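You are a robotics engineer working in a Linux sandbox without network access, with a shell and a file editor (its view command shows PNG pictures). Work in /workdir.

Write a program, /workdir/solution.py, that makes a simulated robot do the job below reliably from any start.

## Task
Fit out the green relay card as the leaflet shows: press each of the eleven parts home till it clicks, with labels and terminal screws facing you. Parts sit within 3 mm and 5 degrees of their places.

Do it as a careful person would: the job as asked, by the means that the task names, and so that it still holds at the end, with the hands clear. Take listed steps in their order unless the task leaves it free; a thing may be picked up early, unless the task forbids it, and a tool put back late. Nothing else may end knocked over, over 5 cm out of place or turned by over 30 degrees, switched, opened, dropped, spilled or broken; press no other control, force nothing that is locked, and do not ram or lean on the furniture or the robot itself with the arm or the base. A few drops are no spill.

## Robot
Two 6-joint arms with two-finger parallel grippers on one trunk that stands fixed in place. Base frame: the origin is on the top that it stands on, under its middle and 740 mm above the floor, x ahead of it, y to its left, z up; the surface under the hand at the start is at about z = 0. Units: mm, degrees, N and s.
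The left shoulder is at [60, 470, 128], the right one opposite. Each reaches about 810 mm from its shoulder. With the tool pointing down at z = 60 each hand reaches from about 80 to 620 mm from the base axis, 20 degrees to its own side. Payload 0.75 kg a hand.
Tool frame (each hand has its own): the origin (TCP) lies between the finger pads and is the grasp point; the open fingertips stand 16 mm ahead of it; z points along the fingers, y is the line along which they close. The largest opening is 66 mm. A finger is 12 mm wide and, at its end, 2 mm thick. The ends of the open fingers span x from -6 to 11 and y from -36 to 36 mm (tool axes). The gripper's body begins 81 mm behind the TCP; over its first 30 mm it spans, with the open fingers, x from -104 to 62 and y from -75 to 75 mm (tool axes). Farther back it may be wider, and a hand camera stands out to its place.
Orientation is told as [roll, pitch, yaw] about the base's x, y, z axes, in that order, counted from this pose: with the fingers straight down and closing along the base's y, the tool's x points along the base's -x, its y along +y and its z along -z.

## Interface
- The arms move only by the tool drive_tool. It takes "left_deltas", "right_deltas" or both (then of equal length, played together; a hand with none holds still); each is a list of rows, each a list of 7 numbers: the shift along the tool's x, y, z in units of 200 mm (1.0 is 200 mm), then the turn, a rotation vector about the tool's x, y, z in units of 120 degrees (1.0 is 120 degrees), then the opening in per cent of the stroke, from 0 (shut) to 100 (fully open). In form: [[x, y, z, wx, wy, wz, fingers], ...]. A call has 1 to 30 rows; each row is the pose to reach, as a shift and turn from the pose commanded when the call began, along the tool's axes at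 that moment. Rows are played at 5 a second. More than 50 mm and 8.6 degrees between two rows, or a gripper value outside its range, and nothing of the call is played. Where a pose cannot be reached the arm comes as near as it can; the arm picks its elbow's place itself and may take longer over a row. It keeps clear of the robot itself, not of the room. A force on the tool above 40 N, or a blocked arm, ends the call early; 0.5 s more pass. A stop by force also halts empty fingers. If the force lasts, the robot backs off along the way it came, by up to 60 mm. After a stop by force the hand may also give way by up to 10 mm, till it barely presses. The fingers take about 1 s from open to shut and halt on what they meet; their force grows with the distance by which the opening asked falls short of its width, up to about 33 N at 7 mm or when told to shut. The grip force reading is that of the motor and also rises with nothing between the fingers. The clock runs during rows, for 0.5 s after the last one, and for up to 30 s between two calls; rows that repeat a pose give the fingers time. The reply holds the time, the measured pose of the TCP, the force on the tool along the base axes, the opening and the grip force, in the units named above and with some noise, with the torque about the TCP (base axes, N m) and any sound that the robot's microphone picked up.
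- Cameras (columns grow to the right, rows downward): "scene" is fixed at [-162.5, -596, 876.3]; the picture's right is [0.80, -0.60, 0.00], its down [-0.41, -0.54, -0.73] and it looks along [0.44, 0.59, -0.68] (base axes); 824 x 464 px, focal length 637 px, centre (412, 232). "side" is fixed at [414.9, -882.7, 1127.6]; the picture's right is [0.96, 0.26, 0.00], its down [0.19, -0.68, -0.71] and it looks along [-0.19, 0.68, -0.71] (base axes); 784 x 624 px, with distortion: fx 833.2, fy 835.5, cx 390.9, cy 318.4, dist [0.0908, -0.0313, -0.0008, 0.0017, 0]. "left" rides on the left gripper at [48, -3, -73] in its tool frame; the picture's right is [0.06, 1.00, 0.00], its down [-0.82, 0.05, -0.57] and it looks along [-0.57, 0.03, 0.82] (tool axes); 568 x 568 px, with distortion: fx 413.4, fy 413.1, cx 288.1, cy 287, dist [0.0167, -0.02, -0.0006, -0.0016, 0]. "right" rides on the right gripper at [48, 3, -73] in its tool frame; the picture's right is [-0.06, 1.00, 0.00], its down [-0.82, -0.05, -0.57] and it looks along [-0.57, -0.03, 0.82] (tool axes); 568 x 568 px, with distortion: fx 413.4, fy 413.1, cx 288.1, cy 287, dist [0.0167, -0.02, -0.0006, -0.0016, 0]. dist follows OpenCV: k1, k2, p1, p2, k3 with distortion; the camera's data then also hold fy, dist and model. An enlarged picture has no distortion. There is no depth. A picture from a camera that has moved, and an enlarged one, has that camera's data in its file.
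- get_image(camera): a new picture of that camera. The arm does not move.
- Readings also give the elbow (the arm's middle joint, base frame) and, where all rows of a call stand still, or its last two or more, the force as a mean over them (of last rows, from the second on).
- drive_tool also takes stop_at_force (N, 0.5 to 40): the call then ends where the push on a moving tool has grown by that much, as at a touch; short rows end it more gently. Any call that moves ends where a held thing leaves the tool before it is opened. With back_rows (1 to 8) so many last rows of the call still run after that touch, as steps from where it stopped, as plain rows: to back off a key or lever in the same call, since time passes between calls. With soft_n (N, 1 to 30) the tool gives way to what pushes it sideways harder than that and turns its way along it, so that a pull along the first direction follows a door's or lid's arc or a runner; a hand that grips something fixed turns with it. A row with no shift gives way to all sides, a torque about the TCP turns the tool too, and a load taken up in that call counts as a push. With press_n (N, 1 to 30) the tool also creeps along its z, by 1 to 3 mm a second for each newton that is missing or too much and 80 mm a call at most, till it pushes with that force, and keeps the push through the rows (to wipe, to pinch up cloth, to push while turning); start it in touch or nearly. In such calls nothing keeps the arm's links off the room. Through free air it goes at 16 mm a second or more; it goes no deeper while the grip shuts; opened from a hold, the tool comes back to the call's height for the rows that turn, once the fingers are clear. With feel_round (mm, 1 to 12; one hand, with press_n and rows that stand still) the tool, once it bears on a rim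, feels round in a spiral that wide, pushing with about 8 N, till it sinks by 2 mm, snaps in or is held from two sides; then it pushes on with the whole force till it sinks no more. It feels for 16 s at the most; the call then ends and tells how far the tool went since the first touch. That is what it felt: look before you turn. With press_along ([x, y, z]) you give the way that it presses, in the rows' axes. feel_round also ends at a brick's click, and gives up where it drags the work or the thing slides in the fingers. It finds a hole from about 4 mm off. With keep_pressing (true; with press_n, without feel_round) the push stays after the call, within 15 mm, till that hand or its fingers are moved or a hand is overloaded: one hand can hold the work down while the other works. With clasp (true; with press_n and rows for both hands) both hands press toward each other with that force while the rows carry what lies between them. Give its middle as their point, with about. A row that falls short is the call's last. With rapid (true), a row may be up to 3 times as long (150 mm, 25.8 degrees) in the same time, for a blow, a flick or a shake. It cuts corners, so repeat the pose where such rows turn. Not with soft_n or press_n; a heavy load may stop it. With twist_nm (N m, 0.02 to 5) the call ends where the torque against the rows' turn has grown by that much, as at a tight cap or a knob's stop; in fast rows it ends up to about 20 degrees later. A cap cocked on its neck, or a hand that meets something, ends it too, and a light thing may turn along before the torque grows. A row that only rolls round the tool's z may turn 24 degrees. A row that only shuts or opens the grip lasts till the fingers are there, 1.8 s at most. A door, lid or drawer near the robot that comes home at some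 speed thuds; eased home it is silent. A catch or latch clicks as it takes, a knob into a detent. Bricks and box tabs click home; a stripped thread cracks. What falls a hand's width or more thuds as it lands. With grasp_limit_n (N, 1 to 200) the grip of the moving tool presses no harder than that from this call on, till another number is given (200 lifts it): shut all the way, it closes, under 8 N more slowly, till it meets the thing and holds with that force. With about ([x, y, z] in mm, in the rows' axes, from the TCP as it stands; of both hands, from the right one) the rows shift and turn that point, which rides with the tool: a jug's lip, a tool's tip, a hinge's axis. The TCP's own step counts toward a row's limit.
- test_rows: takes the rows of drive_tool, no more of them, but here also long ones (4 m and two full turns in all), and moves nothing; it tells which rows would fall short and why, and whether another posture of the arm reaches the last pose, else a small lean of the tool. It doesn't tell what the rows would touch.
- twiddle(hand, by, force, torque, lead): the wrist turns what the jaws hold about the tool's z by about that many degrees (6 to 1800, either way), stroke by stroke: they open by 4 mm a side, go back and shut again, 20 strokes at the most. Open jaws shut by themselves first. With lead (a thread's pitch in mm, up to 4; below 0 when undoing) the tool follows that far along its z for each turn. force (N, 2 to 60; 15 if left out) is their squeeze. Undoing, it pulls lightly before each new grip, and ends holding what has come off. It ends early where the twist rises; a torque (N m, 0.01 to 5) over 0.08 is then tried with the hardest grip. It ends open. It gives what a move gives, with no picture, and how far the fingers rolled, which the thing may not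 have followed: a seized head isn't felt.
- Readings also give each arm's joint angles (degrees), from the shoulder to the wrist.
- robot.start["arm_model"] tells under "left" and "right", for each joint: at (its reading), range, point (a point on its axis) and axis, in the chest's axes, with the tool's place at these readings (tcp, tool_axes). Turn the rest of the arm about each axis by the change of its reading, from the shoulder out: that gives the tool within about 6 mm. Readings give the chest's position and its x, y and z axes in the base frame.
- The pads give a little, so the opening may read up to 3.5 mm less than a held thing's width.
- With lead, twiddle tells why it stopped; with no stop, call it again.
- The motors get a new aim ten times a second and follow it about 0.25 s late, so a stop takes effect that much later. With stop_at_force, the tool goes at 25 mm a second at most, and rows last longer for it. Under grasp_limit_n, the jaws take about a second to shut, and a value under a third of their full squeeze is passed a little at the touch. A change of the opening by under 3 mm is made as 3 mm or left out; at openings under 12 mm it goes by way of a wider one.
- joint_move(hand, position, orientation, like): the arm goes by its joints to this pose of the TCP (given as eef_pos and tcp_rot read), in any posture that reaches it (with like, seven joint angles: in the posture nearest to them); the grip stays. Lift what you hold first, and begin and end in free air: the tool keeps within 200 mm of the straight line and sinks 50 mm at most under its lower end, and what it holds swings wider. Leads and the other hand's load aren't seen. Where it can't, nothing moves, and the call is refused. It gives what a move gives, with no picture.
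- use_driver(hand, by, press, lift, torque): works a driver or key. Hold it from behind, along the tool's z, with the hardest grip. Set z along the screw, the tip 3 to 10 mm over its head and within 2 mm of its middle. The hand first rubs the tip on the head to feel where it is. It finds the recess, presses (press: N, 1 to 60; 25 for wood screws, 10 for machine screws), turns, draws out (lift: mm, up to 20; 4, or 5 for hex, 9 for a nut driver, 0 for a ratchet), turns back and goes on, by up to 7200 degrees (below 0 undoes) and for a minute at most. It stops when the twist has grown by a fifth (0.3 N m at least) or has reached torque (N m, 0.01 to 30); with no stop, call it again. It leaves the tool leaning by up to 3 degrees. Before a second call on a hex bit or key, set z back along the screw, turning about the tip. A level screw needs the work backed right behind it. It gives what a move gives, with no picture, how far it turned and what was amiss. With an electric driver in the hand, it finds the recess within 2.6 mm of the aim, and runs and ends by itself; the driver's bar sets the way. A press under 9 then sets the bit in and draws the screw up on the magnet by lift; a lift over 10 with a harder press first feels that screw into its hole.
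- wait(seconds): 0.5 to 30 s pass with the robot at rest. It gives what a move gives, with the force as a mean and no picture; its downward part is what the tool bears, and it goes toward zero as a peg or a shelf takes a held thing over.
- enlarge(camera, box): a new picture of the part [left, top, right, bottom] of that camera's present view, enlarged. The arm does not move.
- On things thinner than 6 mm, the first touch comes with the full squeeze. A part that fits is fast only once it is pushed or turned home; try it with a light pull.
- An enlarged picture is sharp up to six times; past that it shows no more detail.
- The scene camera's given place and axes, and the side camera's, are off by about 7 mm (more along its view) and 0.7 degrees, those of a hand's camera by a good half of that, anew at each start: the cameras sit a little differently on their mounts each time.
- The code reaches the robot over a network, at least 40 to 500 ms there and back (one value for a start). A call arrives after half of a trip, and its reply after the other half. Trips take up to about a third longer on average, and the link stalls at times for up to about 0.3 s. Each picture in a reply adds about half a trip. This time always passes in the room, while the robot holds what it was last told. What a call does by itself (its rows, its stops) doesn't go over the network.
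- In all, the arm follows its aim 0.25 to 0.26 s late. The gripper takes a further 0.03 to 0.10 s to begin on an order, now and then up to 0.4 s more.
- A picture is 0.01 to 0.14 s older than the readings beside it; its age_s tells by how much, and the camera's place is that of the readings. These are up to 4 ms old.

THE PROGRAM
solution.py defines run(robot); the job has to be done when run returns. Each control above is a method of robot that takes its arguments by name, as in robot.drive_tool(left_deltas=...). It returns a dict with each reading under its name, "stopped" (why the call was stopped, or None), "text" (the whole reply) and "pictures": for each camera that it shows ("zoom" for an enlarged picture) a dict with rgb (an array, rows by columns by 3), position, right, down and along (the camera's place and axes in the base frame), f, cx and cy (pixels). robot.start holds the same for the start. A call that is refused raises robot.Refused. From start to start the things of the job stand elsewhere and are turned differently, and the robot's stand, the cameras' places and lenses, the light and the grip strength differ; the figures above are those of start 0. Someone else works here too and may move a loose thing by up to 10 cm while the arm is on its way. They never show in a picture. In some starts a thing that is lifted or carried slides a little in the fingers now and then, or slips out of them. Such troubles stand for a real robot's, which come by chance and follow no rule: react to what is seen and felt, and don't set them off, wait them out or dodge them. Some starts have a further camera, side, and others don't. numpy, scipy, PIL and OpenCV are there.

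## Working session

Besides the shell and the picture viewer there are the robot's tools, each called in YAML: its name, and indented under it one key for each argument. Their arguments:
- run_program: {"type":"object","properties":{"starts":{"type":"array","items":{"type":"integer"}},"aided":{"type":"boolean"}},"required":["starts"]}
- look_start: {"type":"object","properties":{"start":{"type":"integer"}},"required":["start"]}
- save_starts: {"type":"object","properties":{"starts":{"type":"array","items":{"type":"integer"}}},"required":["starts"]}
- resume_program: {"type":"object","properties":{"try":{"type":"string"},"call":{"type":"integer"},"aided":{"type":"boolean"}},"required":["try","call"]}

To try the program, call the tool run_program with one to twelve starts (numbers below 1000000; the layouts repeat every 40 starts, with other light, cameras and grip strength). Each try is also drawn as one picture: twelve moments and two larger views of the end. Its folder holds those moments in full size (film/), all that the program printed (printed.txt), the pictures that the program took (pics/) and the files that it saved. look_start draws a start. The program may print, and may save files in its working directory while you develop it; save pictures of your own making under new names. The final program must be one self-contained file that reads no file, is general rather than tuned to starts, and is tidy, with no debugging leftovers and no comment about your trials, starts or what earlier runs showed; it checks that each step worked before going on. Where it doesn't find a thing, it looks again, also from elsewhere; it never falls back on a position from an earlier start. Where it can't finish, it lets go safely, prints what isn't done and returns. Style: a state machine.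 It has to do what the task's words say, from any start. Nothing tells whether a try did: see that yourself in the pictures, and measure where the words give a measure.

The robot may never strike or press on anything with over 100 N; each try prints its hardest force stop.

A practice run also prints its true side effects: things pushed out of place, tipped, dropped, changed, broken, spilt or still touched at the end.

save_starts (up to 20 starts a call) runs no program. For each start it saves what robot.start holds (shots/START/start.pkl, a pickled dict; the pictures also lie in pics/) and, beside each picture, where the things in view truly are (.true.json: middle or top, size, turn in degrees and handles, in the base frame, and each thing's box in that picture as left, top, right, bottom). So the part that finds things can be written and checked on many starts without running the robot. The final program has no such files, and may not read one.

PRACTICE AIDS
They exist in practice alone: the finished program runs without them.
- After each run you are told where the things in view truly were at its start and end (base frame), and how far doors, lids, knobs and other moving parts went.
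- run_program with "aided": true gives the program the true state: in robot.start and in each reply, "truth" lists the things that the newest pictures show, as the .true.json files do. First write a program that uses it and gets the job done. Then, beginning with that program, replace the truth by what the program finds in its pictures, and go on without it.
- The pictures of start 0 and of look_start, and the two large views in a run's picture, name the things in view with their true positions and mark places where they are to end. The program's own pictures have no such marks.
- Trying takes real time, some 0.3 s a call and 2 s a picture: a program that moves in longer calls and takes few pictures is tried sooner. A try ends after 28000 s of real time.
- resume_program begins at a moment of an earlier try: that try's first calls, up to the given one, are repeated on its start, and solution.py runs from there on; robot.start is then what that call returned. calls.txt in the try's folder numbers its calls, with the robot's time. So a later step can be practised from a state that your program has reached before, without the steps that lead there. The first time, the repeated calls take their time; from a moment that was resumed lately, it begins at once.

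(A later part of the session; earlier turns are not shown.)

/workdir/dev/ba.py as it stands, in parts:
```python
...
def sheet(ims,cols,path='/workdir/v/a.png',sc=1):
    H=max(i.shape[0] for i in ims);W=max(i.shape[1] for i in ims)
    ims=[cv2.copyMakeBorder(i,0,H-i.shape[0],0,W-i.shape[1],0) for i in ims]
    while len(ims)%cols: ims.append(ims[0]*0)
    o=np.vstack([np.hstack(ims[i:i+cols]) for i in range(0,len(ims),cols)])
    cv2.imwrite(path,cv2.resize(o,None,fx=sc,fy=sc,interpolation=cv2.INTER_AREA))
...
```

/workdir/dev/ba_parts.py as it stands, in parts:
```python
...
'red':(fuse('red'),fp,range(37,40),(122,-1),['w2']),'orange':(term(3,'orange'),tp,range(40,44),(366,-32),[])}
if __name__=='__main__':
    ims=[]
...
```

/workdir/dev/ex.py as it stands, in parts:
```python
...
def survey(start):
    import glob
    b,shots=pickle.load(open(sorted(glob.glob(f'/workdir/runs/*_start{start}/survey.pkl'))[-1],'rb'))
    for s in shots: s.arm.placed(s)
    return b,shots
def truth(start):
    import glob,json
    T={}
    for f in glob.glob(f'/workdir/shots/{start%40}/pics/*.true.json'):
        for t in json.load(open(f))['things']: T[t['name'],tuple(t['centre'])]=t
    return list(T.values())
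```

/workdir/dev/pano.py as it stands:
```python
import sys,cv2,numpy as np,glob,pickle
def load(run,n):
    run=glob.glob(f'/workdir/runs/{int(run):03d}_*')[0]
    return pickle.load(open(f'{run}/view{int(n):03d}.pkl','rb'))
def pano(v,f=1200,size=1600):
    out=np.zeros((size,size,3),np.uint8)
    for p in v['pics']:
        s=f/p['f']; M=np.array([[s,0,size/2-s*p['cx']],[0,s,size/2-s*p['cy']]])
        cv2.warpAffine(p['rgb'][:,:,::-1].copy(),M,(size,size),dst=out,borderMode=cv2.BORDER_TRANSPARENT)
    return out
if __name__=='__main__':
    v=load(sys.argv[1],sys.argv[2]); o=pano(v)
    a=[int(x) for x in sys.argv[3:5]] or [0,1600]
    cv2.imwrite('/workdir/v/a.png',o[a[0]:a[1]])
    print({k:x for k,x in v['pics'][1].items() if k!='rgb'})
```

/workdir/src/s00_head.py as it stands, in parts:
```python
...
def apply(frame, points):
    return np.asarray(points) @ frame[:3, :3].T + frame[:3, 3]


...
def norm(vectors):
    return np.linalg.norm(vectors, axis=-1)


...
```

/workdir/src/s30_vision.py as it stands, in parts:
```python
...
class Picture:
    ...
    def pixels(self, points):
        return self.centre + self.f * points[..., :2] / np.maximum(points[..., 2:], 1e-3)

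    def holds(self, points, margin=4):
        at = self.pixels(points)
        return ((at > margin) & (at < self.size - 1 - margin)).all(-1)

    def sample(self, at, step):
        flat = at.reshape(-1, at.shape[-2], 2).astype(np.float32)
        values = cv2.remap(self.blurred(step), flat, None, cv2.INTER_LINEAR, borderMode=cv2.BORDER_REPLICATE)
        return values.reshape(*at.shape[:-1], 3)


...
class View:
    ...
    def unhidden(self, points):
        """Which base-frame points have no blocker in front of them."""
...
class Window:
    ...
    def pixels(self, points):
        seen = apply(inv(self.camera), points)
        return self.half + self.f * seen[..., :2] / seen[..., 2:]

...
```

```bash
cd /workdir && cat src/s50_arm.py src/s55_calib.py src/s60_motion.py src/s65_find.py
```

```text
from s25_hand import *
from s30_vision import *
from s40_kin import *


# ---------------------------------------------------------------- driving an arm

ROW_SHIFT, ROW_TURN, MOST_ROWS = 200.0, 120 * DEG, 30
SAG = np.array([0, 0.3, 0.25, 0, 0, 0]) * DEG


class Trouble(Exception):
    """A step did not work out."""


def camera_pose(data):
    left, _, right = np.linalg.svd(np.stack([data['right'], data['down'], data['along']], 1))
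    return pose(left @ right, data['position'])


def line(start, goal, stride):
    """Poses along a straight line, at most stride mm apart."""
    step = difference(goal, start)
    count = int(max(norm(step[:3]) / stride, norm(step[3:]) / (7 * DEG))) + 1
    return [nudge(start, step * (k + 1) / count) for k in range(count)]


class Arm:
    """One arm and its camera.  All poses are true ones: the readings' errors are taken out."""

    def __init__(self, robot, side):
        self.robot, self.side = robot, side
        self.linkage = Linkage(robot.start['arm_model'][side], robot.start['chest position'])
        self.offsets, self.local_offsets, self.trim = np.zeros((3, 6))
        self.opening, self.heard = FULL_GAP, ''
        self.read(robot.start)
        self.command = self.reading
        self.goal = self.tool
        self.lens = Picture(robot.start['pictures'][side])
        self.told_mount = inv(self.reading) @ camera_pose(robot.start['pictures'][side])
        self.mount = self.told_mount

    def read(self, reply):
        angles = reply[self.side + '_tcp_rot']
        self.reading = pose(Rotation.from_euler('xyz', angles, degrees=True).as_matrix() @ FINGERS_DOWN,
                            reply[self.side + '_eef_pos'])
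        self.read_joints = self.joints_at(self.reading, self.linkage.angles(reply[self.side + '_joint angles']))
        self.gap, self.squeeze = reply[self.side + '_finger_gap'], reply[self.side + '_finger_force']
        self.force = np.array(reply[self.side + '_contact_force'])

    def joints_at(self, reading, near):
        """The joint readings, with their rounding made good from the pose that was read."""
        weights = np.array([1, 1, 1, 100, 100, 100])
        slopes = self.linkage.jacobian(near) * weights[:, None]
        miss = difference(reading, self.linkage.tool(near)) * weights
        return near + np.linalg.solve(slopes.T @ slopes + 2500 * np.eye(6), slopes.T @ miss)

    @property
    def joints(self):
        return self.read_joints + self.offsets + self.local_offsets

    @property
    def tool(self):
        return self.linkage.tool(self.joints)

    def command_for(self, goal):
        joints = self.linkage.solve(nudge(goal, self.trim))
        if not np.isfinite(joints).all():
            raise Trouble('a pose is out of reach')
        return self.linkage.tool(joints - self.offsets - self.local_offsets - SAG)

    def drive(self, goals, rest=2, **options):
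        """Goes through these poses.  Gives why the arm was stopped, or None."""
        commands = [self.command]
        for goal in goals:
            commands += line(commands[-1], self.command_for(goal), 48)
        commands = commands[1:] + commands[-1:] * rest
        self.goal = goals[-1] if goals else self.goal
        for first in range(0, len(commands), MOST_ROWS):
            batch = commands[first:first + MOST_ROWS]
            steps = [difference(inv(self.command) @ command, np.eye(4)) for command in batch]
            rows = [np.r_[step[:3] / ROW_SHIFT, step[3:] / ROW_TURN, 100 * self.opening / FULL_GAP].tolist()
                    for step in steps]
            reply = self.robot.drive_tool(**{self.side + '_deltas': rows}, **options)
            self.command = batch[-1]
            self.read(reply)
            self.heard += reply['text'] + '\n'
            if reply['stopped']:
                self.command, self.goal, self.trim = self.reading, self.tool, np.zeros(6)
                return reply['stopped']
        return None

    def move(self, goal, stride=20, rest=2, **options):
        return self.drive(line(self.goal, goal, stride), rest, **options)

    def jump(self, goal):
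        """Goes to a pose by the joints, after which the commanded pose is known exactly."""
        self.trim = np.zeros(6)
        command = self.command_for(goal)
        angles = Rotation.from_matrix(command[:3, :3] @ FINGERS_DOWN).as_euler('xyz', degrees=True)
        like = np.insert(self.linkage.solve(command) * self.linkage.signs / DEG, 2, 0)
        self.read(self.robot.joint_move(hand=self.side, position=command[:3, 3].tolist(),
                                        orientation=angles.tolist(), like=like.tolist()))
        self.command, self.goal = command, goal

    def grip(self, opening, **options):
        self.opening = float(np.clip(opening, 0, FULL_GAP))
        self.drive([], 2, **options)

    def look(self, points=None, border=10):
        """A view through the hand's camera, enlarged to these points if any are given."""
        size = self.lens.size
        low, high = 0 * size, size
        if points is not None:
            at = self.lens.pixels(apply(inv(self.tool @ self.mount), points))
            low, high = np.clip(at.min(0) - border, 0, size), np.clip(at.max(0) + border, 0, size)
        side = max((high - low).max(), size[0] / 6)
        corner = np.clip((low + high - side) / 2, 0, size - side)
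        data = self.robot.enlarge(camera=self.side, box=[int(v) for v in (*corner, *(corner + side))])['pictures']['zoom']
        joints = self.joints_at(camera_pose(data) @ inv(self.told_mount), self.read_joints)
        return self.placed(Shot(None, [Picture(data)], arm=self, joints=joints, gap=self.gap))

    def placed(self, shot):
        """Sets where a shot was taken from, by the present calibration."""
        shot.tool = self.linkage.tool(shot.joints + self.offsets + self.local_offsets)
        shot.camera = shot.tool @ self.mount
        shot.blockers[:1] = [(finger_shape(shot.gap), shot.tool, 0.8)]
        return shot


@dataclass
class Shot(View):
    """A view from a hand's camera."""
    arm: Arm = None
    joints: np.ndarray = None
    gap: float = FULL_GAP
    tool: np.ndarray = None
from s50_arm import *


# ---------------------------------------------------------------- calibration

def carry(origin, point, axes):
    """Turns a step about origin, told along axes, into a base-frame step about point."""
    return np.block([[axes, np.cross(axes.T, point - origin).T], [np.zeros((3, 3)), axes]])


class Calibration:
    """Finds the card's pose, the joints' offsets and the cameras' mounts from views of the card."""

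    def __init__(self, arms):
        self.arms, self.card, self.sightings, self.mounts = arms, None, [], {}

    def has_mount(self, arm):
        return arm in self.mounts

    def find_mount(self, arm, shot):
        """Places the camera on the hand by where the open fingers show in its picture."""
        fingers = Shape([solid.moved(inv(arm.told_mount)) for solid in finger_shape(FULL_GAP).solids])
        fit = fit_shape([View(np.eye(4), shot.pictures)], fingers, np.eye(4), [10, 8, 6, 4, 2, 1, 1], 1,
                        belief(5, 0.4 * DEG))
        if fit.quality > 0.75:
            arm.mount = arm.told_mount @ inv(fit.frame)
            self.mounts[arm] = arm.mount, belief(0.8, 0.4 * DEG)

    def add(self, shot, fit):
        self.sightings.append((shot.arm, shot.joints, inv(shot.camera) @ fit.frame, np.linalg.inv(fit.information)))
        self.card = fit.frame if self.card is None else self.card
        for _ in range(4):
            self.improve()

    def improve(self):
        size = 6 + 12 * len(self.arms)
        weight, pull = np.zeros((size, size)), np.zeros(size)
        lean = np.cross(EZ, self.card[:3, 2])
        priors = [(np.r_[0, 0, self.card[2, 3], lean], belief((1e3, 1e3, 0.05), (1e-4, 1e-4, 1)))]
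        for arm in self.arms:
            mount, trust = self.mounts.get(arm, (arm.told_mount, belief(5, 0.4 * DEG)))
            priors += [(arm.offsets, np.eye(6) / (np.array([1, 1, 1, 3, 3, 4]) * DEG) ** 2),
                       (difference(arm.mount, mount), trust)]
        for index, (miss, trust) in enumerate(priors):
            block = slice(6 * index, 6 * index + 6)
            weight[block, block], pull[block] = trust, trust @ miss
        self.misses = []
        for arm, joints, seen, spread in self.sightings:
            tool = arm.linkage.tool(joints + arm.offsets)
            camera = tool @ arm.mount
            card = camera @ seen
            by_joints = arm.linkage.jacobian(joints + arm.offsets, card[:3, 3])
            first = 6 + 12 * self.arms.index(arm)
            slopes = np.zeros((6, size))
            slopes[:, :6] = -np.eye(6)
            slopes[:, first:first + 12] = np.c_[by_joints, carry(camera[:3, 3], card[:3, 3], tool[:3, :3])]
            trust = np.linalg.inv(4 * spread + by_joints @ by_joints.T * (0.03 * DEG) ** 2
                                  + np.linalg.inv(belief(0.15, 0.05 * DEG)))
            miss = difference(card, self.card)
            self.misses.append(miss)
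            if sum(other is arm for other, *_ in self.sightings) > 4:
                trust /= 1 + miss @ trust @ miss / 60
            weight += slopes.T @ trust @ slopes
            pull += slopes.T @ trust @ miss
        steps = -np.linalg.solve(weight, pull).reshape(-1, 6)
        self.card = nudge(self.card, steps[0])
        for arm, offsets, mount in zip(self.arms, steps[1::2], steps[2::2]):
            arm.offsets, arm.mount = arm.offsets + offsets, nudge(arm.mount, mount)
from s45_room import *
from s55_calib import *


# ---------------------------------------------------------------- finding a way

JOINT_MARGIN = np.array([8, 5, 24, 70, 8, 10]) * DEG
LEAST_WRIST_BEND = 14 * DEG
WAY_ROOM = 17.0


def slack(arm, joints):
    """How far joint angles stay inside the range that is used; below zero where they do not."""
    low, high = arm.linkage.limits.T + (JOINT_MARGIN, -JOINT_MARGIN)
    low[4], high[2] = LEAST_WRIST_BEND, 168 * DEG
    return np.nan_to_num(np.minimum(joints - low, high - joints).min(-1), nan=-1)


def lifted(arm, tool, points, level):
    """Poses that raise the lowest point to level: straight up while the arm reaches, then by the shoulder."""
    rise = level - (apply(tool, points[:, :3])[:, 2] - points[:, 3]).min()
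    poses = [tool]
    while rise > 0.1:
        step = min(rise, 10 + 10 * len(poses), 35)
        higher = shift(0, 0, step) @ poses[-1]
        if slack(arm, arm.linkage.solve(higher)) < -2 * DEG:
            reach = norm((poses[-1][:3, 3] - arm.linkage.shoulder)[:2])
            higher = arm.linkage.tool(arm.linkage.solve(poses[-1]) - np.eye(6)[1] * step / max(reach, 200))
        poses.append(higher)
        rise -= step
    return poses


def sweep(arm, start, goal):
    """Poses from start to goal with all joints turning evenly, gentle at both ends."""
    first, last = arm.linkage.solve(start), arm.linkage.solve(goal)
    probes = [arm.linkage.tool(first + (last - first) * share) for share in np.linspace(0, 1, 7)]
    steps = np.array([apart(a, b) for a, b in zip(probes, probes[1:])]) / (44, 6.5 * DEG)
    length = np.r_[0, np.cumsum(steps.max(1) + 1e-6)]
    strides = np.r_[0.4, np.ones(int(length[-1] + 0.1)), 0.5, 0.1]
    shares = np.interp(np.cumsum(strides) / strides.sum() * length[-1], length, np.linspace(0, 1, 7))
    return [arm.linkage.tool(first + (last - first) * share) for share in shares]


def home_pose(arm):
    return pose(tool_axes(0), arm.linkage.shoulder * (1, 1, 0) + (230, 0, 230))


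def route(arm, goal, points, blocks):
    """A clear way for the hand (its points) to goal: up, across and down."""
    start = arm.goal
    first, last = arm.linkage.solve(start), arm.linkage.solve(goal)
    drawn_in = arm.linkage.solve(home_pose(arm))
    drawn_in[[0, 5]] = (first + last)[[0, 5]] / 2
    ways = []
    for by_way_of in ([], [arm.linkage.tool(drawn_in)]):
        for level in (WAY_ROOM + 5, 50, 70, 90, 130, 190):
            up, down = lifted(arm, start, points, level), lifted(arm, goal, points, level)[::-1]
            stops = [up[-1], *by_way_of, down[0]]
            across = [step for a, b in zip(stops, stops[1:]) for step in sweep(arm, a, b)]
            dense = [step for a, b in zip([up[-1]] + across, across) for step in line(a, b, 16)]
            room = clearance(dense, points, blocks).min()
            ways.append((room, up[1:] + across + down[1:]))
            if room >= WAY_ROOM:
                return ways[-1][1]
    room, way = max(ways, key=lambda entry: entry[0])
    if room < min(4, clearance(start, points, blocks)[0] - 1):
        raise Trouble('there is no clear way')
    return way


def outlooks(arm, targets, distance, slants, rolls=8):
    """Tool poses in reach whose camera sees a target between the fingers, slanted that far from above."""
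    sight = unit(np.array([-0.5, 0, 0.87]))
    level = rot(EY * np.arcsin(-sight[0]))
    leans = [rot(np.array([np.cos(a), np.sin(a), 0]) * slant * DEG)
             for slant in slants for a in np.arange(8 if slant else 1) * np.pi / 4]
    axes = np.array([lean @ tool_axes(yaw) @ level for lean in leans for yaw in np.arange(rolls) * 2 * np.pi / rolls])
    targets = np.reshape(targets, (-1, 1, 3))
    tools = np.tile(np.eye(4), (len(targets), len(axes), 1, 1))
    tools[..., :3, :3], tools[..., :3, 3] = axes, targets - axes @ (arm.mount[:3, 3] + distance * sight)
    tools = tools.reshape(-1, 4, 4)
    return tools[slack(arm, arm.linkage.solve(tools)) > 0]
from s60_motion import *


# ---------------------------------------------------------------- finding large things

PLAN_GRAIN = 4.0
PLAN = np.stack(np.meshgrid(np.arange(-60, 660, PLAN_GRAIN), np.arange(-640, 640, PLAN_GRAIN)), -1)


def colour_plan(shots, colour, height):
    """A plan of the table: where a colour shows at that height (up to 1) and where not (down to -1)."""
    points = np.dstack([PLAN, np.full(PLAN.shape[:2], height)])
    total, count = np.zeros((2, *PLAN.shape[:2]), np.float32)
    for shot in shots:
        picture, seen = shot.pictures[0], apply(inv(shot.camera), points)
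        valid = picture.holds(seen) & (norm(seen) < 600)
        valid[valid] = shot.unhidden(points[valid])
        pixels = np.log(picture.sample(picture.pixels(seen), 3) + DARK_FLOOR)
        total += valid * (2 * likeness(pixels, COLOUR[colour]) - 1)
        count += valid
    return total / np.maximum(count, 1)


def find_slab(plan, size, yaws):
    """The score and pose of the rectangle that stands out best in a colour plan."""
    steps = np.arange(-int(norm(size) / 2 / PLAN_GRAIN) - 5, int(norm(size) / 2 / PLAN_GRAIN) + 6) * PLAN_GRAIN
    grid = np.stack(np.meshgrid(steps, steps), -1)
    found = []
    for yaw in yaws:
        beyond = (np.abs(grid @ rot(EZ * yaw)[:2, :2]) - np.array(size) / 2).max(-1)
        inside, ring = beyond <= 0, (beyond > 2) & (beyond < 18)
        _, score, _, (column, row) = cv2.minMaxLoc(cv2.filter2D(
            plan, -1, 0.6 * inside / inside.sum() - 0.4 * ring / ring.sum(), borderType=cv2.BORDER_CONSTANT))
        found.append((score, pose(rot(EZ * yaw), (*PLAN[row, column], 0))))
    return max(found, key=lambda entry: entry[0])


def find_card(shot, expected):
    """The card in a shot that shows most of it, or None."""
    def guesses():
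        if expected is not None:
            yield expected
        slab = find_slab(colour_plan([shot], 'board', BOARD_TOP), (240, 170), np.arange(0, 180, 6) * DEG)[1]
        for offset in ((0, 0, 0), (0, 0, 20), (0, 0, -20), (0, 15, 0), (0, -15, 0)):
            yield slab @ shift(offset)
            yield slab @ turn(EZ * np.pi) @ shift(offset)

    for guess in guesses():
        fit = fit_shape([shot], CARD, guess, [20, 16, 12, 8, 4, 2, 1], 2, belief(30, 0.1))
        if fit.quality > 0.35:
            fit = fit_shape([shot], CARD, fit.frame, [6, 4, 2, 1, 1], 2, belief(30, 0.1))
        if fit.quality > 0.62 and fit.support > 600:
            return fit
    return None
```

```bash
cd /workdir && cat src/s70_bench.py dev/ex.py dev/ba.py && ls runs | tail -30
```

```text
from s65_find import *


# ---------------------------------------------------------------- the work place

CELLS = np.array([(x, y, 5.0) for x in range(0, 561, 28) for y in range(-370, 561, 28)])


@dataclass(eq=False)
class Thing:
    shape: Shape
    frame: np.ndarray


def as_shape(blocks):
    """Boxes round these blocks, for telling what they hide."""
    return Shape([box(0, 0, *(2 * (b.half[:2] + b.rounding)), -b.half[2], b.half[2], 'black').moved(b.frame)
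                  if not b.rounding else cylinder(0, 0, b.rounding, -b.half[2], b.half[2], 'black').moved(b.frame)
                  for b in blocks])


class Bench:
    """What is known of the work place, and how the hands get about in it."""

    def __init__(self, robot):
        self.arms = self.left, self.right = [Arm(robot, side) for side in ('left', 'right')]
        self.calibration = Calibration(self.arms)
        self.things, self.parts = [], []
        self.stand = [rod((0, 0, 0), (0, 0, 38), 52), rod((0, 0, 38), (0, 0, 110), 42),
                      rod((0, 0, 90), (-140, 0, 600), 28)]
        for arm in self.arms:
            foot = arm.linkage.shoulder * (1, 1, 0)
            self.stand += [rod(foot, foot + 14 * EZ, 106), rod(foot, foot + 160 * EZ, 70)]
        self.out = set(self.arms)

    @property
    def card(self):
        return self.calibration.card

    def other(self, arm):
        return self.right if arm is self.left else self.left

    def robot_blocks(self, arm):
        other = self.other(arm)
        tool, joints, _ = other.linkage.chain(other.joints)
        return self.stand + [rod(joints[1], joints[2], 60), rod(joints[2], joints[3], 50),
                             Block(tool @ shift(-25, 0, -110), np.array([90, 75, 127]))]

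    def blocks(self, arm, without=None):
        """Everything that an arm has to keep clear of."""
        things = self.things + self.parts + ([] if self.card is None else [Thing(CARD, self.card)])
        return self.robot_blocks(arm) + [block for thing in things if thing is not without and thing.frame is not None
                                         for block in blocks_of(thing.shape, thing.frame)]

    def go(self, arm, goal):
        """Takes a hand to a pose in free air, with the other one out of its way."""
        self.park(self.other(arm))
        self.out.add(arm)
        self.follow(arm, goal)

    def follow(self, arm, goal):
        way = route(arm, goal, hand_balls(max(arm.gap, arm.opening)), self.blocks(arm))
        arm.trim = np.zeros(6)
        if arm.drive(way):
            raise Trouble('the hand met something on its way')

    def park(self, arm):
        if arm in self.out:
            self.follow(arm, home_pose(arm))
            arm.jump(arm.goal)
            self.out.remove(arm)

    def look(self, arm, points=None, border=10):
        shot = arm.look(points, border)
        shoulder, elbow = arm.linkage.chain(arm.joints)[1][1:3]
        shot.blockers.append((as_shape(self.robot_blocks(arm) + [rod(shoulder, elbow, 45)]), np.eye(4), 0))
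        return shot

    def free_outlooks(self, arm, *arguments):
        tools = outlooks(arm, *arguments)
        return tools[clearance(tools, hand_balls(FULL_GAP)[::3], self.blocks(arm)) > 25]

    def effort(self, arm, tools):
        """About how many seconds the arm needs to get to these poses."""
        return (np.abs(arm.linkage.solve(tools) - arm.joints) * (2.5, 2.5, 2, 2, 2, 1.8)).max(-1)

    def calibrate(self, arm, count):
        """Looks at the card in postures that differ as much as may be.  Gives the shots."""
        shots, postures, seen = [], [], 0
        for attempt in range(count + 6):
            ahead = (260, (60, -90, 210)[attempt % 3], 0)
            tools = self.free_outlooks(arm, ahead if self.card is None else self.card[:3, 3],
                                       330 if arm is self.right or not seen else 260, (0, 15, 30, 42), 12)
            joints = arm.linkage.solve(tools)
            novelty = np.min([norm(joints - posture) for posture in postures] + [np.full(len(tools), 1.5)], 0)
            steepness = -(tools @ arm.mount)[:, 2, 2]
            best = np.argmax(novelty + 2 * steepness - 0.15 * self.effort(arm, tools))
            postures.append(joints[best])
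            self.go(arm, tools[best])
            shots.append(self.look(arm))
            if not self.calibration.has_mount(arm):
                self.calibration.find_mount(arm, shots[-1])
            fit = find_card(arm.placed(shots[-1]), self.card)
            if fit:
                self.calibration.add(shots[-1], fit)
                arm.goal = arm.tool
                seen += 1
            if seen == count:
                return shots
        raise Trouble('the card was not found')

    def sight(self, arm, cameras, cells):
        """How well (0 to 1) each camera pose shows each cell of the table."""
        steps = (np.arange(24) - 11.5) / 18
        rays = unit(np.dstack([*np.meshgrid(steps, steps, indexing='ij'), np.ones((24, 24))])).reshape(-1, 3)
        free = np.isinf(finger_shape(FULL_GAP).cast(arm.mount[:3, 3], rays @ arm.mount[:3, :3].T, 4)[0]).reshape(24, 24)
        free[[0, -1]] = free[:, [0, -1]] = False
        toward = cells - cameras[:, None, :3, 3]
        seen = toward @ cameras[:, :3, :3]
        at = np.clip(seen[..., :2] / np.maximum(seen[..., 2:], 1) * 18 + 12, 0, 23).astype(int)
        return (free[at[..., 0], at[..., 1]] * np.clip((480 - norm(seen)) / 90, 0, 1)
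                * np.clip((-unit(toward)[..., 2] - 0.6) / 0.2, 0, 1))

    def scan(self, arm, cells, need):
        """Yields shots of the table till the cells are seen as well as they need to be."""
        self.park(self.other(arm))
        targets = np.unique(np.round(cells[need > 0.3] / 90) * 90, axis=0)
        tools = self.free_outlooks(arm, targets, 320, (0, 22))
        sights = self.sight(arm, tools @ arm.mount, cells)
        need = need.copy()
        while len(tools) and (sights @ need).max() > 6:
            best = np.argmax(sights @ need / (8 + self.effort(arm, tools)))
            self.go(arm, tools[best])
            shot = self.look(arm)
            need *= 1 - sights[best] * np.where(shot.unhidden(cells), 1, 0.7)
            yield shot
import sys; sys.path[:0]=['/workdir/src','/workdir/dev']
from s70_bench import *
import pickle,time,ba
np.set_printoptions(precision=2,suppress=True,linewidth=200)
U=np.array([1,1,1,1/DEG,1/DEG,1/DEG])
def aimat(arm,P,dist,yaw,pitch=0,roll=0,ray=(-.45,0,.89)):
    R=tool_axes(yaw*DEG,pitch*DEG)@rot(EX*roll*DEG); return pose(R,np.array(P,float)-R@(arm.mount[:3,3]+np.array(ray)*dist))
def calibrate(robot):
    a=Arm(robot,'left'); cal=Calibration([a]); C=pose(rot(-EZ*np.pi/2),(252,70,0))
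    for k,(d,y,p,r) in enumerate(((300,-80,0,0),(230,-170,10,0),(200,10,15,0),(170,-60,20,10),(230,-70,-15,-10))):
        a.jump(aimat(a,(250,80,16),d,y,p,r)); a.drive([],1); s=a.look()
        if k==0: cal.find_mount(a,s); a.placed(s)
        f=fit_shape([s],CARD,C if cal.card is None else cal.card,[20,16,12,8,4,2,1,1],2,belief(30,.1))
        if f.quality<.65: f=fit_shape([s],CARD,f.frame,[12,8,6,4,2,1,1],2,belief(30,.1))
        if f.quality<.65: print('bad',f.quality); continue
        cal.add(s,f); print('cal',round(f.quality,2),a.offsets/DEG,difference(a.mount,a.told_mount)*U,cal.card[:3,3])
    print(np.array(cal.misses)*U)
    return a,cal
N=[0]
def snap(s,items,tag):
    N[0]+=1; cv2.imwrite(f'x{N[0]:03d}_{tag}.png',ba.draw(s,items,reach=.7))
def settle(a,goal,tol=.6,n=6,off=np.eye(4),gain=.8,ztol=1.2):
    for i in range(n):
        e=difference(goal@off,a.tool@off); print('  settle',e*U,a.force)
        if norm(e[:2])<tol and abs(e[2])<ztol: return True
        a.trim=a.trim+e*([gain]*3+[.3]*3); a.move(goal)
def locate(a,shape,xy,bases,yaw=-60,pitch=15):
    P=np.r_[xy,10]; a.jump(aimat(a,P,210,yaw,pitch)); a.drive([],1)
    s=a.look(P+grid_points((-40,-40,-10),(40,40,40),100)); best=[]
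    w=Window(s,s.pictures[0],P+[0,0,8],70,.7)
    for B in bases:
        for y in range(0,360,8):
            F=turn(EZ*y*DEG)@B; c=apply(F,shape.corners); F=shift(np.r_[xy,0]-np.r_[apply(F,shape.middle)[:2],c[:,2].min()])@F
            best.append(w.match(shape,F,16))
    best.sort(key=lambda b:-b[0])
    f=max((fit_shape([s],shape,F,[3,2,1.5,1,.7],1,belief((5,5,.7),(.03,.03,.2))) for _,F in best[:4]),key=lambda f:f.quality)
    print('located',best[0][0],f.quality,f.frame[:3,3]); snap(s,[(shape,f.frame)],'loc'); return f.frame
def inhand(a,shape,G,tag,cal=None):
    s=a.look(apply(a.tool@G,shape.corners),40)
    f=fit_shape([s],shape,s.tool@G,[3,2,1.5,1,.7,.5],.7,belief(3,.1)); G2=inv(s.tool)@f.frame
    print(tag,'q',round(f.quality,2),'slip',difference(G2,G)*U,'sd',np.sqrt(np.diag(np.linalg.inv(f.information)))*U,'gap',a.gap,a.squeeze)
    if cal: print('   in card',difference(inv(cal.card)@f.frame,np.eye(4))*U)
    snap(s,[(shape,f.frame)],tag); return G2
def keep(name,**k):
    a=k['a']; r=a.robot; a.robot=None; pickle.dump(k,open('/workdir/dev/'+name+'.pkl','wb')); a.robot=r
def back(robot,name):
    k=pickle.load(open('/workdir/dev/'+name+'.pkl','rb')); k['a'].robot=robot; k['a'].read(robot.start); return k
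def sound(a):
    t=[l for l in a.heard.split('\n') if not l.startswith(('left_','right_','time_s','chest','left joints allow','right joints allow')) and l]; a.heard=''; return t
def loadshot(a,f,gap):
    import json
    d=json.load(open(f.replace('.png','.json'))); d['rgb']=cv2.imread(f)[:,:,::-1].copy()
    return a.placed(Shot(None,[Picture(d)],arm=a,joints=a.linkage.solve(camera_pose(d)@inv(a.told_mount)),gap=gap))
def survey(start):
    import glob
    b,shots=pickle.load(open(sorted(glob.glob(f'/workdir/runs/*_start{start}/survey.pkl'))[-1],'rb'))
    for s in shots: s.arm.placed(s)
    return b,shots
def truth(start):
    import glob,json
    T={}
    for f in glob.glob(f'/workdir/shots/{start%40}/pics/*.true.json'):
        for t in json.load(open(f))['things']: T[t['name'],tuple(t['centre'])]=t
    return list(T.values())
import sys; sys.path.insert(0,'/workdir/src')
from s30_vision import *
from pano import load,pano
np.set_printoptions(precision=2,suppress=True,linewidth=170)
def cam_of(p):
    R=np.stack([p['right'],p['down'],p['along']],1); u,_,vt=np.linalg.svd(R)
    return pose(u@vt,p['position'])
def mkview(v,skip_full=False):
    pics=v['pics'][1:] if skip_full and len(v['pics'])>1 else v['pics']
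    return View(cam_of(v['pics'][0]),[Picture(p) for p in pics])
def draw(view,items,k=-1,sc=1,spacing=1.,reach=None):
    pic=view.pictures[k]; im=cv2.resize(pic.rgb[:,:,::-1].copy(),None,fx=sc,fy=sc,interpolation=cv2.INTER_CUBIC)
    for shape,frame in items:
        o=view.outline(shape,frame,spacing)
        if not len(o.points): continue
        uv=(pic.pixels(apply(inv(view.camera)@frame,o.points))+.5)*sc-.5
        ok=np.ones(len(uv),bool)
        if reach:
            pl,m,g=find_edges(view,frame,o,reach); e=dot(pl,apply(frame,o.points)-view.camera[:3,3]); ok=(m>.2)&(np.abs(e)<np.hypot(.3,.7*g))
        for q,good in zip(uv,ok):
            cv2.circle(im,(int(q[0]*16),int(q[1]*16)),14,(0,255,255) if good else (255,0,255),-1,cv2.LINE_AA,4)
    return im
def sheet(ims,cols,path='/workdir/v/a.png',sc=1):
    H=max(i.shape[0] for i in ims);W=max(i.shape[1] for i in ims)
    ims=[cv2.copyMakeBorder(i,0,H-i.shape[0],0,W-i.shape[1],0) for i in ims]
    while len(ims)%cols: ims.append(ims[0]*0)
    o=np.vstack([np.hstack(ims[i:i+cols]) for i in range(0,len(ims),cols)])
    cv2.imwrite(path,cv2.resize(o,None,fx=sc,fy=sc,interpolation=cv2.INTER_AREA))
def bundle(build,par,free,views,frames,reaches,spacing,sd=1.5,prior=None):
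    par=dict(par); par0=dict(par); free=list(free); n=len(free)
    for reach in reaches:
        sh=build(par); G=sh.edge_table()[0]
        dG=np.array([(build({**par,k:par[k]+.01}).edge_table()[0]-G)[:,:2]/.01 for k in free])
        rows=[]
        for i,(v,fr) in enumerate(zip(views,frames)):
            fr=frames[i]=fit_shape([v],sh,fr,[reach],spacing,belief(20,.2) if prior is None else prior).frame
            o=v.outline(sh,fr,spacing); pl,m,g=find_edges(v,fr,o,reach)
            arms=o.points@fr[:3,:3].T; e=dot(pl,arms+fr[:3,3]-v.camera[:3,3])
            dP=dG[:,o.edge,0]*(1-o.share)[None,:,None]+dG[:,o.edge,1]*o.share[None,:,None]
            J=np.zeros((len(e),n+6*len(views)),np.float32); J[:,:n]=np.einsum('kni,ni->nk',dP,pl@fr[:3,:3]); J[:,n+6*i:n+6*i+6]=np.c_[pl,np.cross(arms,pl)]
            rows.append((J,e,np.clip((m-.08)/.4,0,1)**2/(np.hypot(.6*g,.08)*np.where(o.crease,2,1))**2,g))
        J,e,w0,g=(np.concatenate(c) for c in zip(*rows)); x=np.zeros(J.shape[1])
        Pr=np.r_[np.full(n,sd**-2.),np.tile([1e-3]*3+[10]*3,len(views))]; x0=np.r_[[par[k]-par0[k] for k in free],np.zeros(6*len(views))]
        for s in (1,.7,.5,.35,.35):
            r=e+J@x; w=w0/(1+(r/np.maximum(s*reach,.7*g))**2)**2
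            H=(J.T*w)@J+np.diag(Pr); x=-np.linalg.solve(H,J.T@(w*e)+Pr*x0)
        for k,d in zip(free,x): par[k]+=d
        for i in range(len(views)): frames[i]=nudge(frames[i],x[n+6*i:n+6*i+6])
        r=e+J@x
    print('n',len(e),'rms',np.sqrt((w*r*r).sum()/w.sum()),'inl',np.mean((np.abs(r)<.25)&(w0>1)))
    sdv=np.sqrt(np.diag(np.linalg.inv(H)))*3
    print(', '.join(f'{k}={par[k]:.2f}'+(f'(±{s:.1f})' if s>.1 else '') for k,s in zip(free,sdv)))
    return par
003_start0
004_start0
005_start0
006_start0
007_start0
008_start0
009_start0
010_start0
011_start0
012_start0
013_start0
013_start1
013_start34
014_start0
014_start34
015_start1
015_start13
015_start16
015_start19
015_start22
015_start26
015_start30
015_start37
015_start39
015_start8
```

```bash
cd /workdir && cat > dev/t_sheet.py <<'E'
from ex import *
st=int(sys.argv[1]); b,shots=survey(st)
ba.sheet([s.pictures[0].rgb[:,:,::-1].copy() for s in shots],5,sc=.6)
print(shots[0].pictures[0].size, shots[0].pictures[0].f)
for t in truth(st): print({k:v for k,v in t.items() if k not in('box',)})
print(b.card)
E
cd dev && python t_sheet.py 0
```

```text
[568 568] 411.4
{'name': 'plug-in relay', 'centre': [412.0, 376.0, 21.0], 'size': [36.0, 28.0, 42.0], 'yaw': -79.0, 'tilt': 0, 'foot_top_z': [0.0, 42.0]}
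{'name': 'plug-in relay', 'centre': [170.0, 252.0, 21.0], 'size': [36.0, 28.0, 42.0], 'yaw': 99.0, 'tilt': 0, 'foot_top_z': [0.0, 42.0]}
{'name': 'plug-in relay', 'centre': [200.0, 390.0, 21.0], 'size': [36.0, 28.0, 42.0], 'yaw': -32.0, 'tilt': 0, 'foot_top_z': [0.0, 42.0]}
{'name': 'timer module', 'centre': [345.0, 341.0, 24.0], 'size': [36.0, 28.0, 47.0], 'yaw': 84.0, 'tilt': 0, 'foot_top_z': [0.0, 47.0]}
{'name': 'processor module', 'centre': [376.0, 270.0, 11.0], 'size': [52.0, 32.0, 22.0], 'yaw': 11.0, 'tilt': 0, 'foot_top_z': [0.0, 22.0]}
{'name': 'orange terminal block', 'centre': [366.0, -32.0, 12.0], 'size': [15.0, 15.0, 24.0], 'yaw': -176.0, 'tilt': 0, 'foot_top_z': [0.0, 25.0]}
{'name': 'green terminal block', 'centre': [141.0, -98.0, 8.0], 'size': [20.0, 15.0, 24.0], 'yaw': -123.0, 'tilt': 90, 'foot_top_z': [0.0, 15.0]}
{'name': 'grey terminal block', 'centre': [242.0, -202.0, 12.0], 'size': [30.0, 15.0, 24.0], 'yaw': -157.0, 'tilt': 0, 'foot_top_z': [0.0, 25.0]}
{'name': 'red fuse', 'centre': [122.0, -1.0, 3.0], 'size': [5.0, 19.0, 19.0], 'yaw': 149.0, 'tilt': 90, 'foot_top_z': [0.0, 5.0]}
{'name': 'beige fuse', 'centre': [167.0, -162.0, 3.0], 'size': [5.0, 19.0, 19.0], 'yaw': -67.0, 'tilt': 90, 'foot_top_z': [0.0, 5.0]}
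{'name': 'fuse cover', 'centre': [377.0, 117.0, 16.0], 'size': [53.0, 33.0, 31.0], 'yaw': 30.0, 'tilt': 0, 'foot_top_z': [0.0, 31.0]}
{'name': 'clogged element', 'centre': [390.0, -440.0, 18.0], 'size': [30.0, 30.0, 36.0], 'yaw': 90.0, 'tilt': 0, 'foot_top_z': [0.0, 36.0]}
{'name': 'leaflet', 'centre': [541.0, -560.0, 133.0], 'size': [420.0, 193.0, 265.0], 'yaw': -90.0, 'tilt': 0, 'foot_top_z': [0.0, 265.0]}
{'name': 'scrap tray', 'centre': [280.0, -365.0, 15.0], 'size': [110.0, 90.0, 30.0], 'yaw': -90.0, 'tilt': 0, 'foot_top_z': [0.0, 30.0]}
{'name': 'parts holder', 'centre': [310.0, -135.0, 7.0], 'size': [48.0, 200.0, 13.0], 'yaw': -90.0, 'tilt': 0, 'foot_top_z': [0.0, 13.0]}
[[  0.     1.    -0.   247.64]
 [ -1.     0.    -0.    67.24]
 [ -0.     0.     1.     0.01]
 [  0.     0.     0.     1.  ]]
```

View /workdir/start0/pics/000_scene.png

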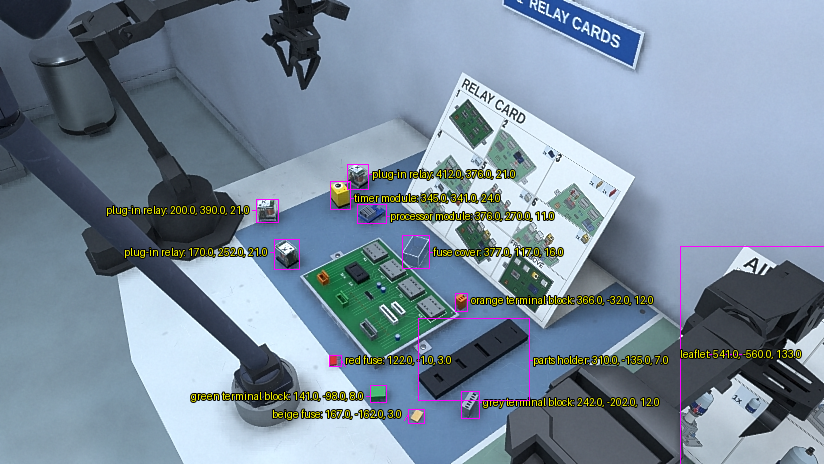

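View /workdir/v/a.png

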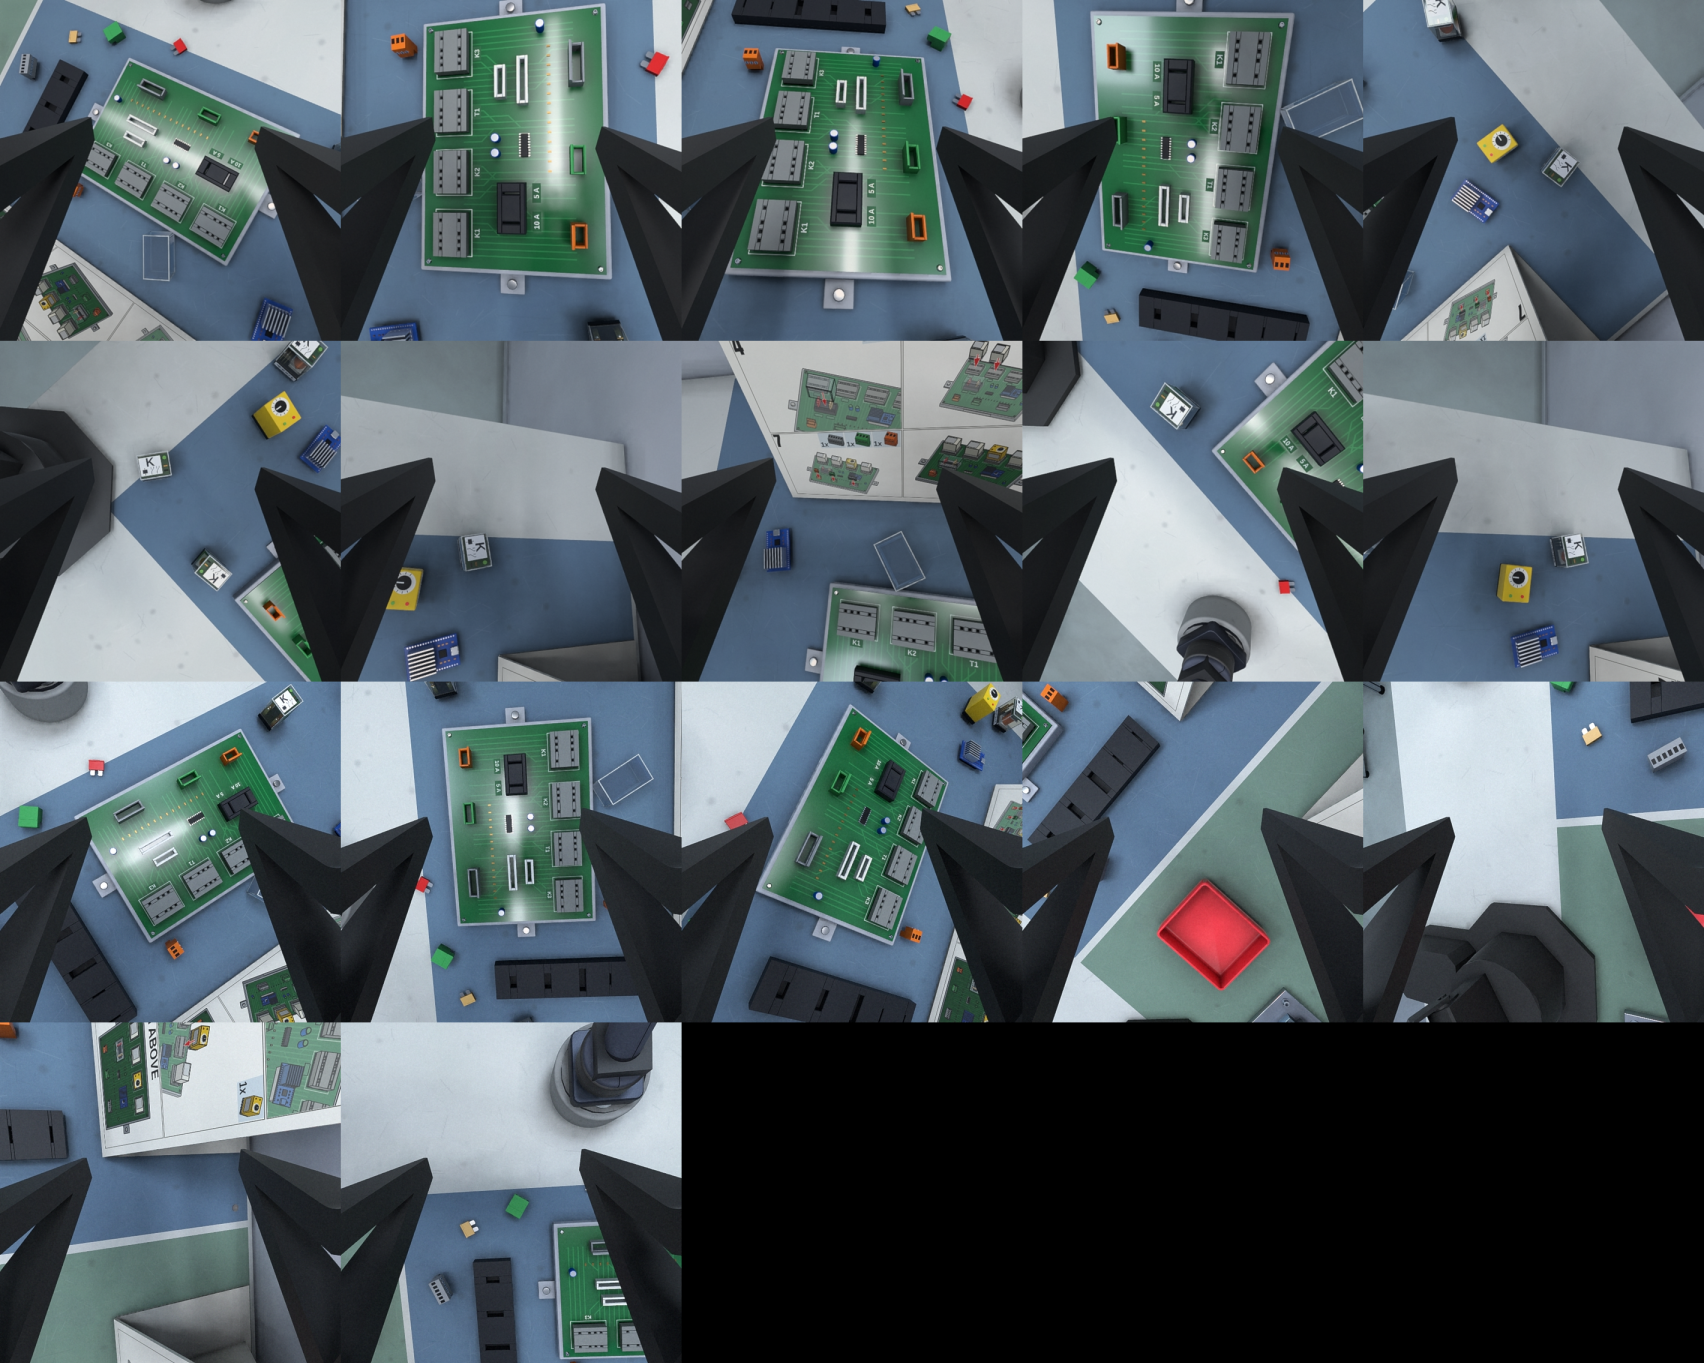

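```bash
cd /workdir && cat > dev/t_mosaic.py <<'E'
from ex import *
def mosaic(shots,g=2.,z=0):
    P=np.stack(np.meshgrid(np.arange(640,-60,-g),np.arange(620,-620,-g),indexing='ij'),-1); P=np.dstack([P,np.full(P.shape[:2],z)])
    best=np.zeros(P.shape[:2]); im=np.zeros(P.shape)
    for s in shots:
        pic=s.pictures[0]; seen=apply(inv(s.camera),P); v=pic.holds(seen); v[v]=s.unhidden(P[v])
        w=v*(s.camera[2,3]/norm(seen))**2/norm(seen); m=w>best; im[m]=pic.sample(pic.pixels(seen),2)[m]; best=np.maximum(best,w)
    return im[:,:,::-1].astype(np.uint8).copy()
if __name__=='__main__':
    ims=[]
    for st in map(int,sys.argv[1:]):
        b,shots=survey(st); im=mosaic(shots); cv2.putText(im,str(st),(5,25),0,.8,(0,255,255),2); ims.append(im)
    ba.sheet(ims,3)
E
cd dev && time python t_mosaic.py 0 1 8 13 16 19 22 26 30 34 37 39
```

```text
real	0m10.552s
user	0m20.467s
sys	0m0.195s
```

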